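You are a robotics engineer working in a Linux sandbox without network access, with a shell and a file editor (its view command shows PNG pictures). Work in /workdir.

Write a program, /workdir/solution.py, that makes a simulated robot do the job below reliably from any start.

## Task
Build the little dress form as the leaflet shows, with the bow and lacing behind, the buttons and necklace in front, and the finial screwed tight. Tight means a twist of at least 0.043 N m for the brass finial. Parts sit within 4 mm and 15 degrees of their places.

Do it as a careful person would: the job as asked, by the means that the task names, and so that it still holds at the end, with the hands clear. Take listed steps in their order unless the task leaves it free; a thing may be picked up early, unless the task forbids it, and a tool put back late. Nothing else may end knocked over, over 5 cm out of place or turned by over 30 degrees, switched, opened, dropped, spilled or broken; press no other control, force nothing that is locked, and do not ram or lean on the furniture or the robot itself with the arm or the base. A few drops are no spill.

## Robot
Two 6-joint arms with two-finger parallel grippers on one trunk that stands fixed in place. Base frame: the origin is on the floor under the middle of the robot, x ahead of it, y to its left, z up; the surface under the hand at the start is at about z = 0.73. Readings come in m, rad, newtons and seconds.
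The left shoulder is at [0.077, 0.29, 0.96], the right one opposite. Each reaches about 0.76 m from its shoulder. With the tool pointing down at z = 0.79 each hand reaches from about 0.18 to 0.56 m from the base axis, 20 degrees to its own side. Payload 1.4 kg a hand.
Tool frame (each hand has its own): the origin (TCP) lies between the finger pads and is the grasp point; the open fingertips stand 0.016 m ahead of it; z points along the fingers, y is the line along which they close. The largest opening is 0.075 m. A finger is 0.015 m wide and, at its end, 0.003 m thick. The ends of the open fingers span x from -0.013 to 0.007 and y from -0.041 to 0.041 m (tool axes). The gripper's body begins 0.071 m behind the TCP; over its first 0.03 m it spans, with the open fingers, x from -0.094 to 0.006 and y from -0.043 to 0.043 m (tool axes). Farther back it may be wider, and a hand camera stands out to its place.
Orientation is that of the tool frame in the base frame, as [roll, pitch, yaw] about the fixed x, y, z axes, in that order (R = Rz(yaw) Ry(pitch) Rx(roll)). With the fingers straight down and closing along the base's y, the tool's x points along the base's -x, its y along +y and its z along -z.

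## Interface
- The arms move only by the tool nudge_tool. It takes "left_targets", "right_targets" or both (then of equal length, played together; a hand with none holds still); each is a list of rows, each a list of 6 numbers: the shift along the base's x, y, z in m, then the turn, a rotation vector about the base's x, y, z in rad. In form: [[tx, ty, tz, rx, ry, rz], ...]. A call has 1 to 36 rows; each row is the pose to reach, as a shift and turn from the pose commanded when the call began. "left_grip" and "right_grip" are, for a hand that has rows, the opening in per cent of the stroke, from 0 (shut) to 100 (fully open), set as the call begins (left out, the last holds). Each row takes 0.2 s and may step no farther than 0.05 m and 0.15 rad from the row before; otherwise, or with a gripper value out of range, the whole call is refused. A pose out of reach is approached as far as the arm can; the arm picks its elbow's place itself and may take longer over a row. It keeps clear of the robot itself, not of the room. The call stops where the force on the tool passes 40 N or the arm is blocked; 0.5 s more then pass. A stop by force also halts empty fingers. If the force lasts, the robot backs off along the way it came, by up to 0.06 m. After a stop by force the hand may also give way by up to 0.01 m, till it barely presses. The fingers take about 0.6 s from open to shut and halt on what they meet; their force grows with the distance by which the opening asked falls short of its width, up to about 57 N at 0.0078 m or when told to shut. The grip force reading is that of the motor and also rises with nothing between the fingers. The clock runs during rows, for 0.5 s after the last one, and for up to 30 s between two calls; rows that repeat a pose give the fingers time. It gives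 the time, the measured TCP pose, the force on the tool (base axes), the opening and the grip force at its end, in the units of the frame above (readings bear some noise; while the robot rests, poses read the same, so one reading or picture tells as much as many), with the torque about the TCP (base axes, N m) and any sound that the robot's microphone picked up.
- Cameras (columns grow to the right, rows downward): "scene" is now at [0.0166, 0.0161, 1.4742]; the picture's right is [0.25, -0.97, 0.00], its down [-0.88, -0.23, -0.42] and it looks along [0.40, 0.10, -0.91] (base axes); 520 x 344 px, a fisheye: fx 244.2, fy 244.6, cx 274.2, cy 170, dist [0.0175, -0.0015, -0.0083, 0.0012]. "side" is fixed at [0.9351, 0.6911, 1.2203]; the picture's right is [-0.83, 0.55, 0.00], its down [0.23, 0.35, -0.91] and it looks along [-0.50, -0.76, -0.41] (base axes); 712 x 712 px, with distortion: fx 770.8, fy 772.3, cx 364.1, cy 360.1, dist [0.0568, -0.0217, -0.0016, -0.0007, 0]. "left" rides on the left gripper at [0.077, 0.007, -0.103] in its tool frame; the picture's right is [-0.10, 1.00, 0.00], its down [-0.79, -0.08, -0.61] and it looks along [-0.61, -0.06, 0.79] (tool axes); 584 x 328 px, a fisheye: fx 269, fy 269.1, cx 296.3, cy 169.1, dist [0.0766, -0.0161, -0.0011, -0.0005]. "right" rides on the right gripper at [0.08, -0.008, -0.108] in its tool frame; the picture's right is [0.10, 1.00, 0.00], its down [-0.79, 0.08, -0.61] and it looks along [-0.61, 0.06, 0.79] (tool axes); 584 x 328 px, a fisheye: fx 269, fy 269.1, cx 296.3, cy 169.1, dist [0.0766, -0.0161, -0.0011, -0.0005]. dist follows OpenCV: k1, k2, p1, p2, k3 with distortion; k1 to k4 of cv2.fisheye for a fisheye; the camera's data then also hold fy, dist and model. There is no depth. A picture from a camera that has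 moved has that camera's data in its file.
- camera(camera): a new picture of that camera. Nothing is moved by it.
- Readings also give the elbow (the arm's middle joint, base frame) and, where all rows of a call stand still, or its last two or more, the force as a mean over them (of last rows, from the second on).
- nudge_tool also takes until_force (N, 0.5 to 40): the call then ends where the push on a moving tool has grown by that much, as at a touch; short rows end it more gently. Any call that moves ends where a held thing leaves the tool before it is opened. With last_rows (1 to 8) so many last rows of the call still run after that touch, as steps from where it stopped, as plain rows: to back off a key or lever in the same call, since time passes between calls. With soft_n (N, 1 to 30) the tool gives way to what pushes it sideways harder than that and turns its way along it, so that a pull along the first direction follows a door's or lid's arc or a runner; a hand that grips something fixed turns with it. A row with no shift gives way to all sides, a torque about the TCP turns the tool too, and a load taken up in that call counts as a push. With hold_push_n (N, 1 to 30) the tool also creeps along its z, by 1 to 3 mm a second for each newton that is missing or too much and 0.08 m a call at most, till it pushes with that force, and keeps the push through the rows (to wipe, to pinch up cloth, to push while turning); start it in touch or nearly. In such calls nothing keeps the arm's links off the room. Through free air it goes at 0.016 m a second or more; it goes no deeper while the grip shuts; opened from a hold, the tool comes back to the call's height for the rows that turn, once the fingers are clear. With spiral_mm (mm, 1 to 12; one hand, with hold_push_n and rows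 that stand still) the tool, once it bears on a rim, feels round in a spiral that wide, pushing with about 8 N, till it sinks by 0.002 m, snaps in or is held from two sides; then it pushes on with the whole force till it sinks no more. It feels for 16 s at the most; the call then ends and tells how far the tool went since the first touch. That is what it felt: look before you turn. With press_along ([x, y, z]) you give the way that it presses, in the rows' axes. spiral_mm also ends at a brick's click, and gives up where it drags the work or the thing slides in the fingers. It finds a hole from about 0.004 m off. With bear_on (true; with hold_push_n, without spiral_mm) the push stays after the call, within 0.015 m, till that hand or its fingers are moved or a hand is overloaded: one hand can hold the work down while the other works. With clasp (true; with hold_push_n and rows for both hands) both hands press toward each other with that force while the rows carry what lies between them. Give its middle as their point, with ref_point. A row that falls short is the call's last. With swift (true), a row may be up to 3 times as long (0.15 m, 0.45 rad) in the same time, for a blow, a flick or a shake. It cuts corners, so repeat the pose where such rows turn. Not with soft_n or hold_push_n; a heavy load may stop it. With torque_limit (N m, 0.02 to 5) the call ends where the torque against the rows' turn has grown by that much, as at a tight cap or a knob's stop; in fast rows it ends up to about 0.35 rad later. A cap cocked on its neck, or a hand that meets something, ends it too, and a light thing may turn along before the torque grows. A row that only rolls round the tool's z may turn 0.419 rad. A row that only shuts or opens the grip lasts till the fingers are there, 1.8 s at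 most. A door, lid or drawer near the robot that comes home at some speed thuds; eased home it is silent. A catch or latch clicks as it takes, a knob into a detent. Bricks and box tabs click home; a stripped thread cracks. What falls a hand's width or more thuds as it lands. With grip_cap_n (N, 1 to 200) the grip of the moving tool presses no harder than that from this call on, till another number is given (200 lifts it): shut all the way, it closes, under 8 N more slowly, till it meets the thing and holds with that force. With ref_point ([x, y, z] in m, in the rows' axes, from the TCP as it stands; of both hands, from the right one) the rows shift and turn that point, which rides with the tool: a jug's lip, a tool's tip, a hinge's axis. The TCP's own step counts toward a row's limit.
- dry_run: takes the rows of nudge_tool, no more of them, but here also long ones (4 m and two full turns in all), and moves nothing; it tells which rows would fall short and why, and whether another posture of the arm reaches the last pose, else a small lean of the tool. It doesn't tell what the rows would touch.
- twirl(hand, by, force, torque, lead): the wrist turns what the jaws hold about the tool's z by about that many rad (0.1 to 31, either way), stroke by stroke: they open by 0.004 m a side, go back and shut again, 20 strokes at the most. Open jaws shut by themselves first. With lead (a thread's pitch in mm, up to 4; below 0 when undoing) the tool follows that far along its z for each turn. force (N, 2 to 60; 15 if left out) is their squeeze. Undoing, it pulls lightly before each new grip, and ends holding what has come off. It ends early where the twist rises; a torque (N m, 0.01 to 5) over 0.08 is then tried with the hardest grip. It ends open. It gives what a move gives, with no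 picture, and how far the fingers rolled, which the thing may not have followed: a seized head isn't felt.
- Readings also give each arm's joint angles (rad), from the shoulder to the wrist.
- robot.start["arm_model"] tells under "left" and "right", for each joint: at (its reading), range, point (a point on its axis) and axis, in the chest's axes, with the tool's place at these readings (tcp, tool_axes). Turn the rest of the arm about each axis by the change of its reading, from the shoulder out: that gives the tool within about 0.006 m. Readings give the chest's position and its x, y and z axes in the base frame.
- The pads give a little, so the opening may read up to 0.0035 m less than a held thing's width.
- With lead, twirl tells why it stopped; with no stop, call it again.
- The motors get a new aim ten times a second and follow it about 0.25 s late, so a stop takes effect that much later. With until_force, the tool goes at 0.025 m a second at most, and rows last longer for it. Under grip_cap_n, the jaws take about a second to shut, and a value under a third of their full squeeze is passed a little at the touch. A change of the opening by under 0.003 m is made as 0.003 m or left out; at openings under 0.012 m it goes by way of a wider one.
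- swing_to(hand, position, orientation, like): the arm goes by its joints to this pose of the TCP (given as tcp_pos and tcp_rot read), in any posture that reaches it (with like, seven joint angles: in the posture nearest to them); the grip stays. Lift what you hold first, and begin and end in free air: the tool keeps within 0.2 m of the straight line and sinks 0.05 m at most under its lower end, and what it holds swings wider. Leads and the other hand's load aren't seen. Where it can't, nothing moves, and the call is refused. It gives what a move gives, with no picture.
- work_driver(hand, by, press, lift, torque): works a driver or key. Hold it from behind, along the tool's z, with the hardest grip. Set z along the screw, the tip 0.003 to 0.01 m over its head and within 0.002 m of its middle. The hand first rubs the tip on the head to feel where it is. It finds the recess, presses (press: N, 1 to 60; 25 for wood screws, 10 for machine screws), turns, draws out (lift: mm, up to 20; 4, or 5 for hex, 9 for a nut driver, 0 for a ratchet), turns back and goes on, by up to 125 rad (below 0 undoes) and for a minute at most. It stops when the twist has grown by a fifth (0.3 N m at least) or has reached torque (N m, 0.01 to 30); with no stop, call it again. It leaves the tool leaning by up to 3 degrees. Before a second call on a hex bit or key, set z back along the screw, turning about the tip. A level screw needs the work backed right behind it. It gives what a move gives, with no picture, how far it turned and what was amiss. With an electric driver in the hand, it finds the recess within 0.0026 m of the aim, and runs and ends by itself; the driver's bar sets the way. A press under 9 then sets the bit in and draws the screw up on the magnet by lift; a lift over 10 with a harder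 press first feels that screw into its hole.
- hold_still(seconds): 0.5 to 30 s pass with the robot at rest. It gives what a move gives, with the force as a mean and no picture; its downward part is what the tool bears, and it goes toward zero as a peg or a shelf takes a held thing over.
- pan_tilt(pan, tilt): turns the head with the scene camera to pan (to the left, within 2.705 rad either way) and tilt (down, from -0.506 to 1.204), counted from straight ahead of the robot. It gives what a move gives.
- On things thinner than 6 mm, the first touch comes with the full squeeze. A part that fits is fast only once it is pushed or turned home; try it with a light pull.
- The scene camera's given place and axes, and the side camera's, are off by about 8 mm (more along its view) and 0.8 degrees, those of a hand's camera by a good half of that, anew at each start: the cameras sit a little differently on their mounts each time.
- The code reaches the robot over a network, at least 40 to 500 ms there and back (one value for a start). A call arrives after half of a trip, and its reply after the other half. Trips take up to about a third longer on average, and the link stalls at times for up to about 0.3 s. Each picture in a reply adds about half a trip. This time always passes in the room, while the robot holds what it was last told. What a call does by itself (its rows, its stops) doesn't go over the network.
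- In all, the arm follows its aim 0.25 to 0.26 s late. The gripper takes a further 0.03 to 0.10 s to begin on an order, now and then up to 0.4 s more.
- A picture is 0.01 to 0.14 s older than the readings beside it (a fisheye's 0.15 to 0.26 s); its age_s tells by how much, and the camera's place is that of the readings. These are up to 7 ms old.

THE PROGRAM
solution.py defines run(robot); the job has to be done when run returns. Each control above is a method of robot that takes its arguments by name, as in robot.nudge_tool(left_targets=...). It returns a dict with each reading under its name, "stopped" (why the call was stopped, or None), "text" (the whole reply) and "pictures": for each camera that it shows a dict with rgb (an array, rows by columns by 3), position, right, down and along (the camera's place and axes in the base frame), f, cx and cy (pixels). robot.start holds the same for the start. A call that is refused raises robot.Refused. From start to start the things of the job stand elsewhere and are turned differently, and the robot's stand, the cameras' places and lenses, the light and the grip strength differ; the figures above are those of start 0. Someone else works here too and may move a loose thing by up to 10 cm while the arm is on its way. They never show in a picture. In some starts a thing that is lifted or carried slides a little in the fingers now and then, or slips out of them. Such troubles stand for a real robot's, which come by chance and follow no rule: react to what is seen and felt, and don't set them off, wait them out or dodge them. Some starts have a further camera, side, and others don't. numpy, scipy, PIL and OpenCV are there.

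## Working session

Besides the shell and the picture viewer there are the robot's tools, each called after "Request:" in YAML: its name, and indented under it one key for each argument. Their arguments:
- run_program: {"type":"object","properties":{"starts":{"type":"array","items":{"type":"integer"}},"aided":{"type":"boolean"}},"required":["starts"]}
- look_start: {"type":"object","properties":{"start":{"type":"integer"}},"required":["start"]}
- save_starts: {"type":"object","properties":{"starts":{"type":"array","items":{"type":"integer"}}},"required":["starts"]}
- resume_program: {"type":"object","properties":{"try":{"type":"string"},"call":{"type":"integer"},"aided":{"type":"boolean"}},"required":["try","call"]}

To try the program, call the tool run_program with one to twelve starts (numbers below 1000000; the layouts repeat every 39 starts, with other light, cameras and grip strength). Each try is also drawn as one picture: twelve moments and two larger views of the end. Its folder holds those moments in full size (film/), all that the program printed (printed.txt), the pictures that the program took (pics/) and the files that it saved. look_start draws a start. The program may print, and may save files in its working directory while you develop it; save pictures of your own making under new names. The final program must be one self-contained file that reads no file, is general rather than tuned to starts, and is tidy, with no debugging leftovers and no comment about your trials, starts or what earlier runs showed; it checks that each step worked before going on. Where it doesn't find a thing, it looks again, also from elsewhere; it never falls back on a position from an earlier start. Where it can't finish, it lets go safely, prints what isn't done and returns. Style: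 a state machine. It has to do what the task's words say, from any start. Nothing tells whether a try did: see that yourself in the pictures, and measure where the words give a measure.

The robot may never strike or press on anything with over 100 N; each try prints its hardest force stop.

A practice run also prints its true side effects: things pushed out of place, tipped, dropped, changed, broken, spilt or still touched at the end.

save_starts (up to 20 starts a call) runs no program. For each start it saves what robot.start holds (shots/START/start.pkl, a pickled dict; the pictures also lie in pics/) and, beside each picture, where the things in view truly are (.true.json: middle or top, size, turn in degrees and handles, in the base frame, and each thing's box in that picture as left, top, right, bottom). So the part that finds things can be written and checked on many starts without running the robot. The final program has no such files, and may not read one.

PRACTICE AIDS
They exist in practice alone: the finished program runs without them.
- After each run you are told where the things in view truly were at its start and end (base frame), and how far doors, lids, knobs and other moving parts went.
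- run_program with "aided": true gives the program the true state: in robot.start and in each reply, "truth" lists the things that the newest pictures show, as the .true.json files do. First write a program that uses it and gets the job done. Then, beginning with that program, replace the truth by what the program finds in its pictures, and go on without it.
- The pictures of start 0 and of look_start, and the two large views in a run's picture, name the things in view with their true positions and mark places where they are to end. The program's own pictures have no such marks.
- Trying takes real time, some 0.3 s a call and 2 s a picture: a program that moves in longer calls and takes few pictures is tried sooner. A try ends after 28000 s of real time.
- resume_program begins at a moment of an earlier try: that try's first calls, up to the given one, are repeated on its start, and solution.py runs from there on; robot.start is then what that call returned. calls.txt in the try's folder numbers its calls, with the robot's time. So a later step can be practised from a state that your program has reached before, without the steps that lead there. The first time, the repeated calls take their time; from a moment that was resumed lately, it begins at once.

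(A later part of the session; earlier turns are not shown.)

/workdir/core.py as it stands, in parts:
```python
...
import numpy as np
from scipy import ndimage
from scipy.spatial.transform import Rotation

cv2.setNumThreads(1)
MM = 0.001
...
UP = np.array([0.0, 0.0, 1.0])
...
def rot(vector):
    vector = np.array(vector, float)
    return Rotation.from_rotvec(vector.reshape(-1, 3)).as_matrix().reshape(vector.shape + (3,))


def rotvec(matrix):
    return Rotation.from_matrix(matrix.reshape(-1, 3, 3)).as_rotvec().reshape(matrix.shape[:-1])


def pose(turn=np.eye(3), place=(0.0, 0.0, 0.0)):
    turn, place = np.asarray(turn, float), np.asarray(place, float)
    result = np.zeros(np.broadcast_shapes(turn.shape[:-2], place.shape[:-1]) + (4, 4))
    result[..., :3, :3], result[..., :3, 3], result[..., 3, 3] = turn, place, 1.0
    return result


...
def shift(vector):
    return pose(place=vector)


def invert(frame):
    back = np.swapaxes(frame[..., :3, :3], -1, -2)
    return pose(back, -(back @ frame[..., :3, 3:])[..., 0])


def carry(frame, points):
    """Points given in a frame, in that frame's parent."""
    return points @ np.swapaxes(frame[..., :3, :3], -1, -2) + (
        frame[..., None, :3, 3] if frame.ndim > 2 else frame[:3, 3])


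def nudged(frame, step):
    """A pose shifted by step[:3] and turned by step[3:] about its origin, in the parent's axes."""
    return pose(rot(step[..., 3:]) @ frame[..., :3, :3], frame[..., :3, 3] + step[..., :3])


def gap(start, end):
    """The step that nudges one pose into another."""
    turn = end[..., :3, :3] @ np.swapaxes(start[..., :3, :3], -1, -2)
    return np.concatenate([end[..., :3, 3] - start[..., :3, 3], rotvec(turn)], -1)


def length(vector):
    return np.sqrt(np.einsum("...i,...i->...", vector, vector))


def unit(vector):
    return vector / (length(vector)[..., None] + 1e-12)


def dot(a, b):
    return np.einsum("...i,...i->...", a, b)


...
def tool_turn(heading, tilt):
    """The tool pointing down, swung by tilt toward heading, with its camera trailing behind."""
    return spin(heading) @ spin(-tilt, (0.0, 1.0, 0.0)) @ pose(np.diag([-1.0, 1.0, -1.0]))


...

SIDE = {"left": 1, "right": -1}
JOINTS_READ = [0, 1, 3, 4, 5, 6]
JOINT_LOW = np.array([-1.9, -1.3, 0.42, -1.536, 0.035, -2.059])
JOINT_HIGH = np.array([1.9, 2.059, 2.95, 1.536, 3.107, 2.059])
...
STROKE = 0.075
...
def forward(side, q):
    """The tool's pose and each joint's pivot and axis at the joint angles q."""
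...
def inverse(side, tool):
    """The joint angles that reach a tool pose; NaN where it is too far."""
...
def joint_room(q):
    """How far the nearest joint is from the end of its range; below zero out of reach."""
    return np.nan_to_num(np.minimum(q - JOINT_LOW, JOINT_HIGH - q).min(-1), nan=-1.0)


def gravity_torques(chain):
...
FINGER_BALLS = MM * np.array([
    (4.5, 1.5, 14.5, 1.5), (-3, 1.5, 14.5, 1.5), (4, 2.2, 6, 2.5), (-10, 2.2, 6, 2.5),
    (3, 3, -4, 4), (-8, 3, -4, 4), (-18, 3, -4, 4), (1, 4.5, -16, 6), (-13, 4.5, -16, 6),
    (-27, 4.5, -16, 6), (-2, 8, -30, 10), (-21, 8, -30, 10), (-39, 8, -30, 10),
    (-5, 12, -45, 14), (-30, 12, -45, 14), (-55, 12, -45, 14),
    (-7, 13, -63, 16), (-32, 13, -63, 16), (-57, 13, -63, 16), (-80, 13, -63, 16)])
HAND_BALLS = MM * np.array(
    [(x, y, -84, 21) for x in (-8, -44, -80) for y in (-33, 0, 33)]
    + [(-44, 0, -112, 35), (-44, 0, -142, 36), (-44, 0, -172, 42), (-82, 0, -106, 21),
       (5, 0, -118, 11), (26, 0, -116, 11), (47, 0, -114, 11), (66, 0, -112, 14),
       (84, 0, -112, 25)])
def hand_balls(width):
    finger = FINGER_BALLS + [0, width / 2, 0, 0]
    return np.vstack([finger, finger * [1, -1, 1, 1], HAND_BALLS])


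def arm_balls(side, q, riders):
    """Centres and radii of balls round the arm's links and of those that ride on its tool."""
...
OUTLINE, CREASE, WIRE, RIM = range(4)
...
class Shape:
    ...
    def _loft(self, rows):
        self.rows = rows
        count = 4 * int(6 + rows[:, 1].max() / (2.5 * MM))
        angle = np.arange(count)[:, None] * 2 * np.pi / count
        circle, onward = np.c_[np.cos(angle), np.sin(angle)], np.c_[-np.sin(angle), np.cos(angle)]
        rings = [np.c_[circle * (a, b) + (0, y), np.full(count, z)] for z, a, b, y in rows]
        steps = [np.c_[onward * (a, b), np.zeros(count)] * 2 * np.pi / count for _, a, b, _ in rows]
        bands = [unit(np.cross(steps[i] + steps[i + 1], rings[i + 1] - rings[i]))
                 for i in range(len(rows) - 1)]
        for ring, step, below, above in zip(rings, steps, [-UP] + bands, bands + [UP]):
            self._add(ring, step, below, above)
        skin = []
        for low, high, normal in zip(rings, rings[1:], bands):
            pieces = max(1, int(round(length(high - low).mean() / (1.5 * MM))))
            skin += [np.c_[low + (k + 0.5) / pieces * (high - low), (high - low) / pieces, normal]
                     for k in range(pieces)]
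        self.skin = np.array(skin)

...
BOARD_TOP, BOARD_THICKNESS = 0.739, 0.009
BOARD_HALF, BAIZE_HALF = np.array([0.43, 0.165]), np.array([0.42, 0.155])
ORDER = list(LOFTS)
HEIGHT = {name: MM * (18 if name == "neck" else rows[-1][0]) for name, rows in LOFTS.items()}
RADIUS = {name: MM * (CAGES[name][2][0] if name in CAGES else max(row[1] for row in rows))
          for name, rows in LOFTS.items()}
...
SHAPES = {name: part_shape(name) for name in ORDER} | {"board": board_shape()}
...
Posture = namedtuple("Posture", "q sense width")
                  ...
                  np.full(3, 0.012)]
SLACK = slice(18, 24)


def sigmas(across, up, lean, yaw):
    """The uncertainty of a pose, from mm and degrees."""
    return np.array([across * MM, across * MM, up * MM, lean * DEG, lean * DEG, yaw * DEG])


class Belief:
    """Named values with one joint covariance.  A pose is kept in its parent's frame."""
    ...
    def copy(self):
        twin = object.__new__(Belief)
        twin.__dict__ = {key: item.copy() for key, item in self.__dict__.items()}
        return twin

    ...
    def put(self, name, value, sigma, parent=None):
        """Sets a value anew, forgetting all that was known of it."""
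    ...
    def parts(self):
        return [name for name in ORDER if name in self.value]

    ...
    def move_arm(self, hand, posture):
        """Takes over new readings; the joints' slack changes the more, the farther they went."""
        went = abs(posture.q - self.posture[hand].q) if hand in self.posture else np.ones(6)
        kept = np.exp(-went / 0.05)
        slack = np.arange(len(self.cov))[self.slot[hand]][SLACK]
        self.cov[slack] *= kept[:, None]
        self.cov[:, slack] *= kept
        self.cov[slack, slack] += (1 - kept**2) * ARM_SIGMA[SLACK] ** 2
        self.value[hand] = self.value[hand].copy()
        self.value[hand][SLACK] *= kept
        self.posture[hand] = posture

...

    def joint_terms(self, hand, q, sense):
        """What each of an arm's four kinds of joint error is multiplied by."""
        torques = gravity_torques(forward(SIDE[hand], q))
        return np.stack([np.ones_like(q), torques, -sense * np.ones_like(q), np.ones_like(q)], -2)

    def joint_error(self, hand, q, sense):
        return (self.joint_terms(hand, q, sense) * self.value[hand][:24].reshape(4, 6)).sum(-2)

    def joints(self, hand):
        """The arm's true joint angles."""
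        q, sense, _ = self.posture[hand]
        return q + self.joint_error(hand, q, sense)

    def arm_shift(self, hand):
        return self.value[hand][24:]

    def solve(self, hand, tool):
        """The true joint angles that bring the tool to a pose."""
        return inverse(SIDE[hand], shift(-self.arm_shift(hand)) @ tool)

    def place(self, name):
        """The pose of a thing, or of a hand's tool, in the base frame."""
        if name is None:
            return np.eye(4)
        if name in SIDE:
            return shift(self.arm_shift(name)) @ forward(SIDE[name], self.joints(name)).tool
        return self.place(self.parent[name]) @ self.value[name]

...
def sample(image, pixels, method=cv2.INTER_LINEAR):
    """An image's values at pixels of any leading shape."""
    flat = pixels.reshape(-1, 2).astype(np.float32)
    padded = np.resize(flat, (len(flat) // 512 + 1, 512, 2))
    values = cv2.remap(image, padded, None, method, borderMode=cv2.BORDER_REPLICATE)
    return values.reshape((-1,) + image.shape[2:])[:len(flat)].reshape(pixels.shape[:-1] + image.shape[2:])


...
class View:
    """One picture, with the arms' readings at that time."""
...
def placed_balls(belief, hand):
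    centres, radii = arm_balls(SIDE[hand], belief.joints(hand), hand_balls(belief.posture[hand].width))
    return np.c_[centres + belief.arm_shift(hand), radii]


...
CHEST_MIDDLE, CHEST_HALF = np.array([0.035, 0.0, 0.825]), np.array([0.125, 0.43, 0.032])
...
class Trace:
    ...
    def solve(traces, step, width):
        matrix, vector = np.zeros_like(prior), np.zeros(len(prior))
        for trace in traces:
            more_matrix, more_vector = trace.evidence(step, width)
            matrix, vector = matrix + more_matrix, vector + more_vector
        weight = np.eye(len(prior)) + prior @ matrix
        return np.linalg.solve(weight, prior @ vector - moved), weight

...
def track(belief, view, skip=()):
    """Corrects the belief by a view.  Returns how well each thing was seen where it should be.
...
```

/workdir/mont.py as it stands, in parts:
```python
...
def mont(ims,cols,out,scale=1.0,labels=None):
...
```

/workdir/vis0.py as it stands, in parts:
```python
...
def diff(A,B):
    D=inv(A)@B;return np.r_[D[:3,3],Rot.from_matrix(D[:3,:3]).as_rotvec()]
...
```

```bash
cd /workdir
cat > src/60_room.py <<'E'
# ---------------------------------------------------------------------------------------
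# The room, as far as a moving hand has to keep clear of it, and paths through it.
# ---------------------------------------------------------------------------------------

LEAFLET_HALF, LEAFLET_FOOT, LEAFLET_TOP = 0.28, np.array([0.17, -0.009]), np.array([0.3, 0.26])
PART_TOP = 0.047
CLOSE_WORK = 4 * MM
TRAVEL_GAP = 14 * MM
JOINT_REACH = np.array([0.45, 0.45, 0.45, 0.3, 0.22, 0.12])


def distance_chart(shape):
    """The distance from a part, by height (from -0.1 m) and radius, in cells of half a mm."""
    z, r = np.mgrid[-200:300, :340] * 0.5 * MM
    radius = np.interp(z, shape.rows[:, 0], shape.rows[:, 1:3].max(1) + abs(shape.rows[:, 3]) / 2)
    points = shape.edges[:, :3]
    corners = np.c_[length(points[:, :2]), points[:, 2]][points[:, 2] <= shape.body_height]
    filled = ((r <= radius) & (z >= 0) & (z <= shape.rows[-1, 0])).astype(np.uint8)
    if WIRE in shape.edges[:, 12]:
        hull = cv2.convexHull((np.vstack([corners, corners * (0, 1)]) / (0.5 * MM) + (0, 200)).astype(np.int32))
        cv2.fillConvexPoly(filled, hull, 1)
    outside, inside = (ndimage.distance_transform_edt(mask) for mask in (1 - filled, filled))
    return ((outside - inside) * 0.5 * MM).astype(np.float32)


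def part_balls(name):
    """Balls that fill a part, in its own frame."""
    height, radius = HEIGHT[name], RADIUS[name]
    size = min(radius, height / 2) + 2 * MM
    ring = radius - size + 3 * MM
    angle = np.linspace(0, 2 * np.pi, 1 + int(2 * np.pi * ring / size), endpoint=False)
    levels = [height / 2] if 2 * size > height else [size - 3 * MM, height - size + 3 * MM]
    return np.array([(r * np.cos(a), r * np.sin(a), z, size) for z in levels
                     for r, a in [(0, 0)] + [(ring, a) for a in angle if ring > 4 * MM]])


CHARTS = {name: distance_chart(SHAPES[name]) for name in ORDER}
PART_BALLS = {name: part_balls(name) for name in ORDER}


def box_gap(points, middle, half):
    beyond = abs(points - middle) - half
    return length(beyond.clip(0)) + beyond.max(-1).clip(None, 0)


def part_gap(name, frame, points):
    local = carry(invert(frame), points)
    return sample(CHARTS[name], np.stack([length(local[..., :2]), local[..., 2] + 0.1], -1) / (0.5 * MM))


def ball_gap(points, balls):
    squares = dot(points, points)[..., None] - 2 * points @ balls[:, :3].T + dot(balls[:, :3], balls[:, :3])
    return (np.sqrt(squares.clip(0)) - balls[:, 3]).min(-1)


class Room:
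    """The obstacles of one arm.

    Its fingers and its load may come CLOSE_WORK nearer to the board and to the parts named in
    close.  As long as a part is missing, all that could hold it counts as an obstacle.
    """

    def __init__(self, belief, hand, width=None, load=None, close=(), without=(), other=True):
        self.belief, self.hand, self.close = belief, hand, close
        self.to_board = invert(belief.place("board"))
        self.width = belief.posture[hand].width if width is None else width
        self.riders = hand_balls(self.width)
        held = belief.held(hand)
        if load is None and held and held not in without:
            load = held, belief.value[held]
        if load:
            balls = PART_BALLS[load[0]]
            self.riders = np.vstack([self.riders, np.c_[carry(load[1], balls[:, :3]), balls[:, 3]]])
        self.frames = {name: belief.place(name) for name in belief.parts()
                       if name != held and name not in without}
        self.floor = 0.0 if len(belief.parts()) == len(ORDER) else PART_TOP
        self.balls = placed_balls(belief, OTHER[hand]) if other else None

    def gaps(self, q):
        """How far the arm is from the nearest obstacle, for any stack of joint angles."""
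        centres, radii = arm_balls(SIDE[self.hand], q, self.riders)
        centres = centres + self.belief.arm_shift(self.hand)
        allowed = np.zeros(len(radii))
        allowed[:2 * len(FINGER_BALLS)] = CLOSE_WORK
        allowed[2 * len(FINGER_BALLS) + len(HAND_BALLS):len(self.riders)] = 3 * CLOSE_WORK
        local = carry(self.to_board, centres)
        half = np.r_[BOARD_HALF, BOARD_THICKNESS]
        ground = np.minimum(local[..., 2] + BOARD_THICKNESS, box_gap(local, -BOARD_THICKNESS * UP, half))
        face = unit(LEAFLET_TOP - LEAFLET_FOOT)[::-1] * (-1, 1)
        leaflet = np.max([(local[..., 1:] - LEAFLET_FOOT) @ face, abs(local[..., 0]) - LEAFLET_HALF,
                          local[..., 2] - LEAFLET_TOP[1]], 0)
        gaps = [ground - self.floor + allowed, leaflet, box_gap(centres, CHEST_MIDDLE, CHEST_HALF),
                length(centres[..., :2]) - 0.09]
        if self.balls is not None:
            gaps.append(ball_gap(centres, self.balls) - 0.015)
        for name, frame in self.frames.items():
            gaps.append(part_gap(name, frame, centres) + (allowed if name in self.close else 0))
        return (np.min(gaps, 0) - radii).min(-1)

    def fits(self, tools, joint_margin=0.08):
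        """The joint angles for each tool pose, and its gap to the obstacles (-1 out of reach)."""
        q = self.belief.solve(self.hand, tools)
        gaps, reached = np.full(q.shape[:-1], -1.0), joint_room(q) > joint_margin
        if reached.any():
            gaps[reached] = np.concatenate([self.gaps(part) for part in np.array_split(
                q[reached], 1 + reached.sum() // 300)])
        return q, gaps

    def path(self, goal, margin=TRAVEL_GAP):
        """Joint angles at close steps on a short free way to the goal, or None."""
        start = self.belief.joints(self.hand)
        ends = np.array([start, goal])
        end_gaps = self.gaps(ends)

        def free(q):
            away = length((q[:, None] - ends) * JOINT_REACH)
            return self.gaps(q) > np.minimum((end_gaps - 1 * MM + 0.1 * away).min(-1), margin)

        nodes = np.vstack([ends, self._waypoints(ends)])
        nodes = nodes[np.r_[True, True, free(nodes[2:])]]
        costs = length((nodes[:, None] - nodes) * JOINT_REACH) + 0.02
        checked = set()
        for _ in range(400):
            before = csgraph.dijkstra(costs, indices=1, return_predecessors=True)[1]
            route = [0]
            while route[-1] > 1 or len(route) == 1:
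                route.append(before[route[-1]])
            if route[-1] < 0:
                break
            for a, b in zip(route, route[1:]):
                if (a, b) not in checked and not free(joint_line(nodes[a], nodes[b], 0.012)).all():
                    costs[a, b] = costs[b, a] = 0
                    break
                checked.add((a, b))
            else:
                legs = [joint_line(nodes[a], nodes[b], 0.004) for a, b in zip(route, route[1:])]
                return np.vstack([start] + legs)
        return None

    def _waypoints(self, ends):
        tools = shift(self.belief.arm_shift(self.hand)) @ forward(SIDE[self.hand], ends).tool
        raised = [shift(rise * UP) @ tools @ shift(-back * UP)
                  for rise, back in ((0.03, 0), (0.07, 0), (0.03, 0.05), (0.1, 0.06), (0, 0.1))]
        random = np.random.default_rng(0)
        between = ends[0] + random.random((90, 1)) * (ends[1] - ends[0])
        between += random.random((90, 1)) * (0.35 * random.normal(size=(90, 6)) - [0, 0.55, 0.1, -0.2, 0, 0])
        nodes = np.vstack([self.belief.solve(self.hand, np.concatenate(raised)), between])
        return nodes[joint_room(nodes) > 0.1]


def joint_line(start, end, step):
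    count = 1 + int(length((end - start) * JOINT_REACH) / step)
    return start + np.arange(1, count + 1)[:, None] / count * (end - start)


def tool_line(start, end, step=2 * MM):
    """Poses at close steps from one to the other, the first left out."""
    change = gap(start, end)
    count = 1 + int(max(length(change[:3]), 0.15 * length(change[3:])) / step)
    return nudged(start, np.arange(1, count + 1)[:, None] / count * change)


E
cat > src/70_rig.py <<'E'
# ---------------------------------------------------------------------------------------
# The robot's controls, in terms of true poses.
# ---------------------------------------------------------------------------------------

class Setback(Exception):
    """A step didn't come out as it should."""


ROWS_A_CALL = 36
PARKED = {hand: inverse(side, shift([0.22, 0.4 * side, 1.02]) @ tool_turn(0.35 * side, 0.2))
          for hand, side in SIDE.items()}


def paced(side, path, speeds):
    """The rows of a path whose steps may be taken at these speeds (m a row), eased in and out."""
    tools = forward(side, path).tool
    marks = carry(tools, np.array([(0, 0, 0.016), (0.09, 0, -0.11), (-0.06, 0, -0.17)]))
    went, turned = length(np.diff(marks, axis=0)).max(-1), length(gap(tools[:-1], tools[1:])[:, 3:])
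    along = np.cumsum(went) - went / 2
    ends = np.minimum(along, went.sum() - along)
    speeds = np.minimum(speeds, np.sqrt(0.02 * (ends + MM)))
    speeds = np.sqrt(np.min(speeds**2 + 0.02 * abs(along[:, None] - along), 1))
    time = np.r_[0, np.cumsum(np.maximum(went / speeds, turned / 0.13) + 1e-9)]
    ticks = np.linspace(0, time[-1], 2 + int(time[-1]))[1:]
    return np.stack([np.interp(ticks, time, angles) for angles in path.T], -1)


def sense_after(sense, steps):
    """On which side of their play the joints lie after each of some steps."""
    senses = []
    for step in steps:
        sense = np.clip(sense + step / 0.004, -1, 1)
        senses.append(sense)
    return np.array(senses)


class Rig:
    def __init__(self, robot):
        self.robot, self.belief, self.reading = robot, Belief(), robot.start
        self.aims, self.blank = {}, {}
        for hand, side in SIDE.items():
            posture = Posture(self.angles(hand), np.zeros(6), self.width(hand))
            self.belief.move_arm(hand, posture)
            self.aims[hand] = forward(side, posture.q).tool

    def angles(self, hand):
        return np.array(self.reading[f"{hand}_joint angles"])[JOINTS_READ]

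    def width(self, hand):
        return self.reading[f"{hand}_width"]

    def picture(self, source):
        picture = self.robot.camera(camera=source)["pictures"][source]
        if source not in SIDE:
            axes = np.stack([picture[key] for key in ("right", "down", "along")], -1)
            self.belief.put("scene camera", pose(rot(rotvec(axes)), picture["position"]),
                            sigmas(8, 12, 0.8, 0.8))
        return View(source, picture, self.belief.posture)

    def look(self, hand, skip=()):
        """Takes a picture and corrects the belief by it."""
        view = self.picture(hand)
        view.seen = track(self.belief, view, skip)
        return view

    def command(self, hand, tools, opening=None, trail=None):
        """One call that takes the tool, as the robot reckons it, through some poses."""
        orders = {f"{hand}_targets": gap(self.aims[hand], tools).tolist()}
        if opening is not None:
            orders[f"{hand}_grip"] = float(np.clip(100 * opening / STROKE, 0, 100))
        try:
            self.reading = self.robot.nudge_tool(**orders)
        except self.robot.Refused as refusal:
            raise Setback(f"a move was refused: {refusal}") from refusal
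        for each, before in list(self.belief.posture.items()):
            q = self.angles(each)
            steps = [q - before.q]
            if each == hand and trail is not None and len(trail) > 3 and not self.reading["stopped"]:
                steps = np.diff(np.vstack([before.q, trail]), axis=0) + (q - trail[-1]) / len(trail)
            self.belief.move_arm(each, Posture(q, sense_after(before.sense, steps)[-1], self.width(each)))
        self.aims[hand] = tools[-1]
        if self.reading["stopped"]:
            self.aims[hand] = forward(SIDE[hand], self.angles(hand)).tool
            raise Setback(f"the {hand} arm stopped: {self.reading['stopped']}")

    def follow(self, hand, path, speeds, opening=None, rest=1):
        """Moves an arm along true joint angles, from where it is, and lets it come to rest."""
        side, now = SIDE[hand], self.belief.posture[hand]
        rows = paced(side, path, np.broadcast_to(speeds, len(path))[1:])
        senses = sense_after(now.sense, np.diff(np.vstack([path[0], rows]), axis=0))
        read = rows - self.belief.joint_error(hand, rows, senses, abs(rows - path[0]))
        read = np.vstack([read] + [read[-1:]] * rest)
        for part in np.array_split(read, -(-len(read) // ROWS_A_CALL)):
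            self.command(hand, forward(side, part).tool, opening, part)

    def travel(self, hand, goal, opening=None, margin=TRAVEL_GAP):
        """Takes an arm to these joint angles on a free way, with the other one out of it."""
        width = max(self.width(hand), opening or 0)
        room = Room(self.belief, hand, width)
        path = room.path(goal, margin) if room.gaps(goal) > 0 else None
        if path is None and not self.is_parked(OTHER[hand]):
            self.park(OTHER[hand], make_way=False)
            room = Room(self.belief, hand, width)
            path = room.path(goal, margin)
        if path is None:
            raise Setback(f"the {hand} arm has no free way")
        self.follow(hand, path, np.clip(0.9 * room.gaps(path), 0.008, 0.045), opening)
        now = forward(SIDE[hand], self.angles(hand)).tool
        self.aims[hand] = nudged(self.aims[hand], 0.5 * gap(self.aims[hand], now))

    def glide(self, hand, *tools, speed=0.008, opening=None, rest=1):
        """Moves the tool in straight lines through some true poses."""
        corners = [self.belief.place(hand), *tools]
        line = np.concatenate([tool_line(a, b) for a, b in zip(corners, corners[1:])])
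        path = np.vstack([self.belief.joints(hand), self.belief.solve(hand, line)])
        if not np.all(joint_room(path) > -0.05):
            raise Setback(f"the {hand} arm can't reach")
        self.follow(hand, path, speed, opening, rest)

    def grip(self, hand, opening):
        self.command(hand, self.aims[hand][None], opening)

    def is_parked(self, hand):
        return abs(self.belief.joints(hand) - PARKED[hand]).max() < 0.15

    def park(self, hand, make_way=True):
        if self.is_parked(hand):
            return
        if make_way or Room(self.belief, hand).path(PARKED[hand]) is not None:
            self.travel(hand, PARKED[hand])


E
python - <<'E'
p='/workdir/src/10_geometry.py';s=open(p).read()
s=s.replace("from scipy import ndimage\n","from scipy import ndimage\nfrom scipy.sparse import csgraph\n");open(p,'w').write(s)
p='/workdir/src/20_kinematics.py';s=open(p).read()
s=s.replace('''SIDE = {"left": 1, "right": -1}
''','''SIDE = {"left": 1, "right": -1}
OTHER = {"left": "right", "right": "left"}
''');open(p,'w').write(s)
p='/workdir/src/30_shapes.py';s=open(p).read()
s=s.replace('''        self.rows = rows
        count''','''        self.rows, self.body_height = rows, rows[-1, 0]
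        count''');open(p,'w').write(s)
p='/workdir/src/40_belief.py';s=open(p).read()
s=s.replace('''SLACK = slice(18, 24)
''','''SLACK, SLACK_SPAN = slice(18, 24), 0.05
''').replace("kept = np.exp(-went / 0.05)","kept = np.exp(-went / SLACK_SPAN)")
s=s.replace('''    def joint_terms(self, hand, q, sense):
        """What each of an arm's four kinds of joint error is multiplied by."""
        torques = gravity_torques(forward(SIDE[hand], q))
        return np.stack([np.ones_like(q), torques, -sense * np.ones_like(q), np.ones_like(q)], -2)

    def joint_error(self, hand, q, sense):
        return (self.joint_terms(hand, q, sense) * self.value[hand][:24].reshape(4, 6)).sum(-2)
''','''    @staticmethod
    def joint_terms(hand, q, sense, went=0.0):
        """What each of an arm's four kinds of joint error is multiplied by."""
        torques = gravity_torques(forward(SIDE[hand], q))
        return np.stack(np.broadcast_arrays(1.0, torques, -sense, np.exp(-went / SLACK_SPAN)), -2)

    def joint_error(self, hand, q, sense, went=0.0):
        return (self.joint_terms(hand, q, sense, went) * self.value[hand][:24].reshape(4, 6)).sum(-2)
''')
open(p,'w').write(s)
E
cd dev; bash build.sh; cat > t_head.py <<'E'
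from util import *
from tools_truth import truth,start
ims=[]
for s in range(0,39,2):
    p=start(s)['pictures']['scene'];c=p['rgb'].astype(np.float32);L=np.log(cv2.GaussianBlur(c,(0,0),1)+10)
    cool=(L[...,1]+L[...,2])/2-L[...,0];green=L[...,1]-L[...,2]
    m=((L[...,1]-L[...,0]>.1)&(green>-.09))
    im=p['rgb'][:,:,::-1].copy();im[m]=(im[m]*.5+[0,0,127]).astype(np.uint8);ims.append(im)
mont(ims,4,'/workdir/pics/a.png',.9)
E
python t_head.py
```

```text
(no output)
```

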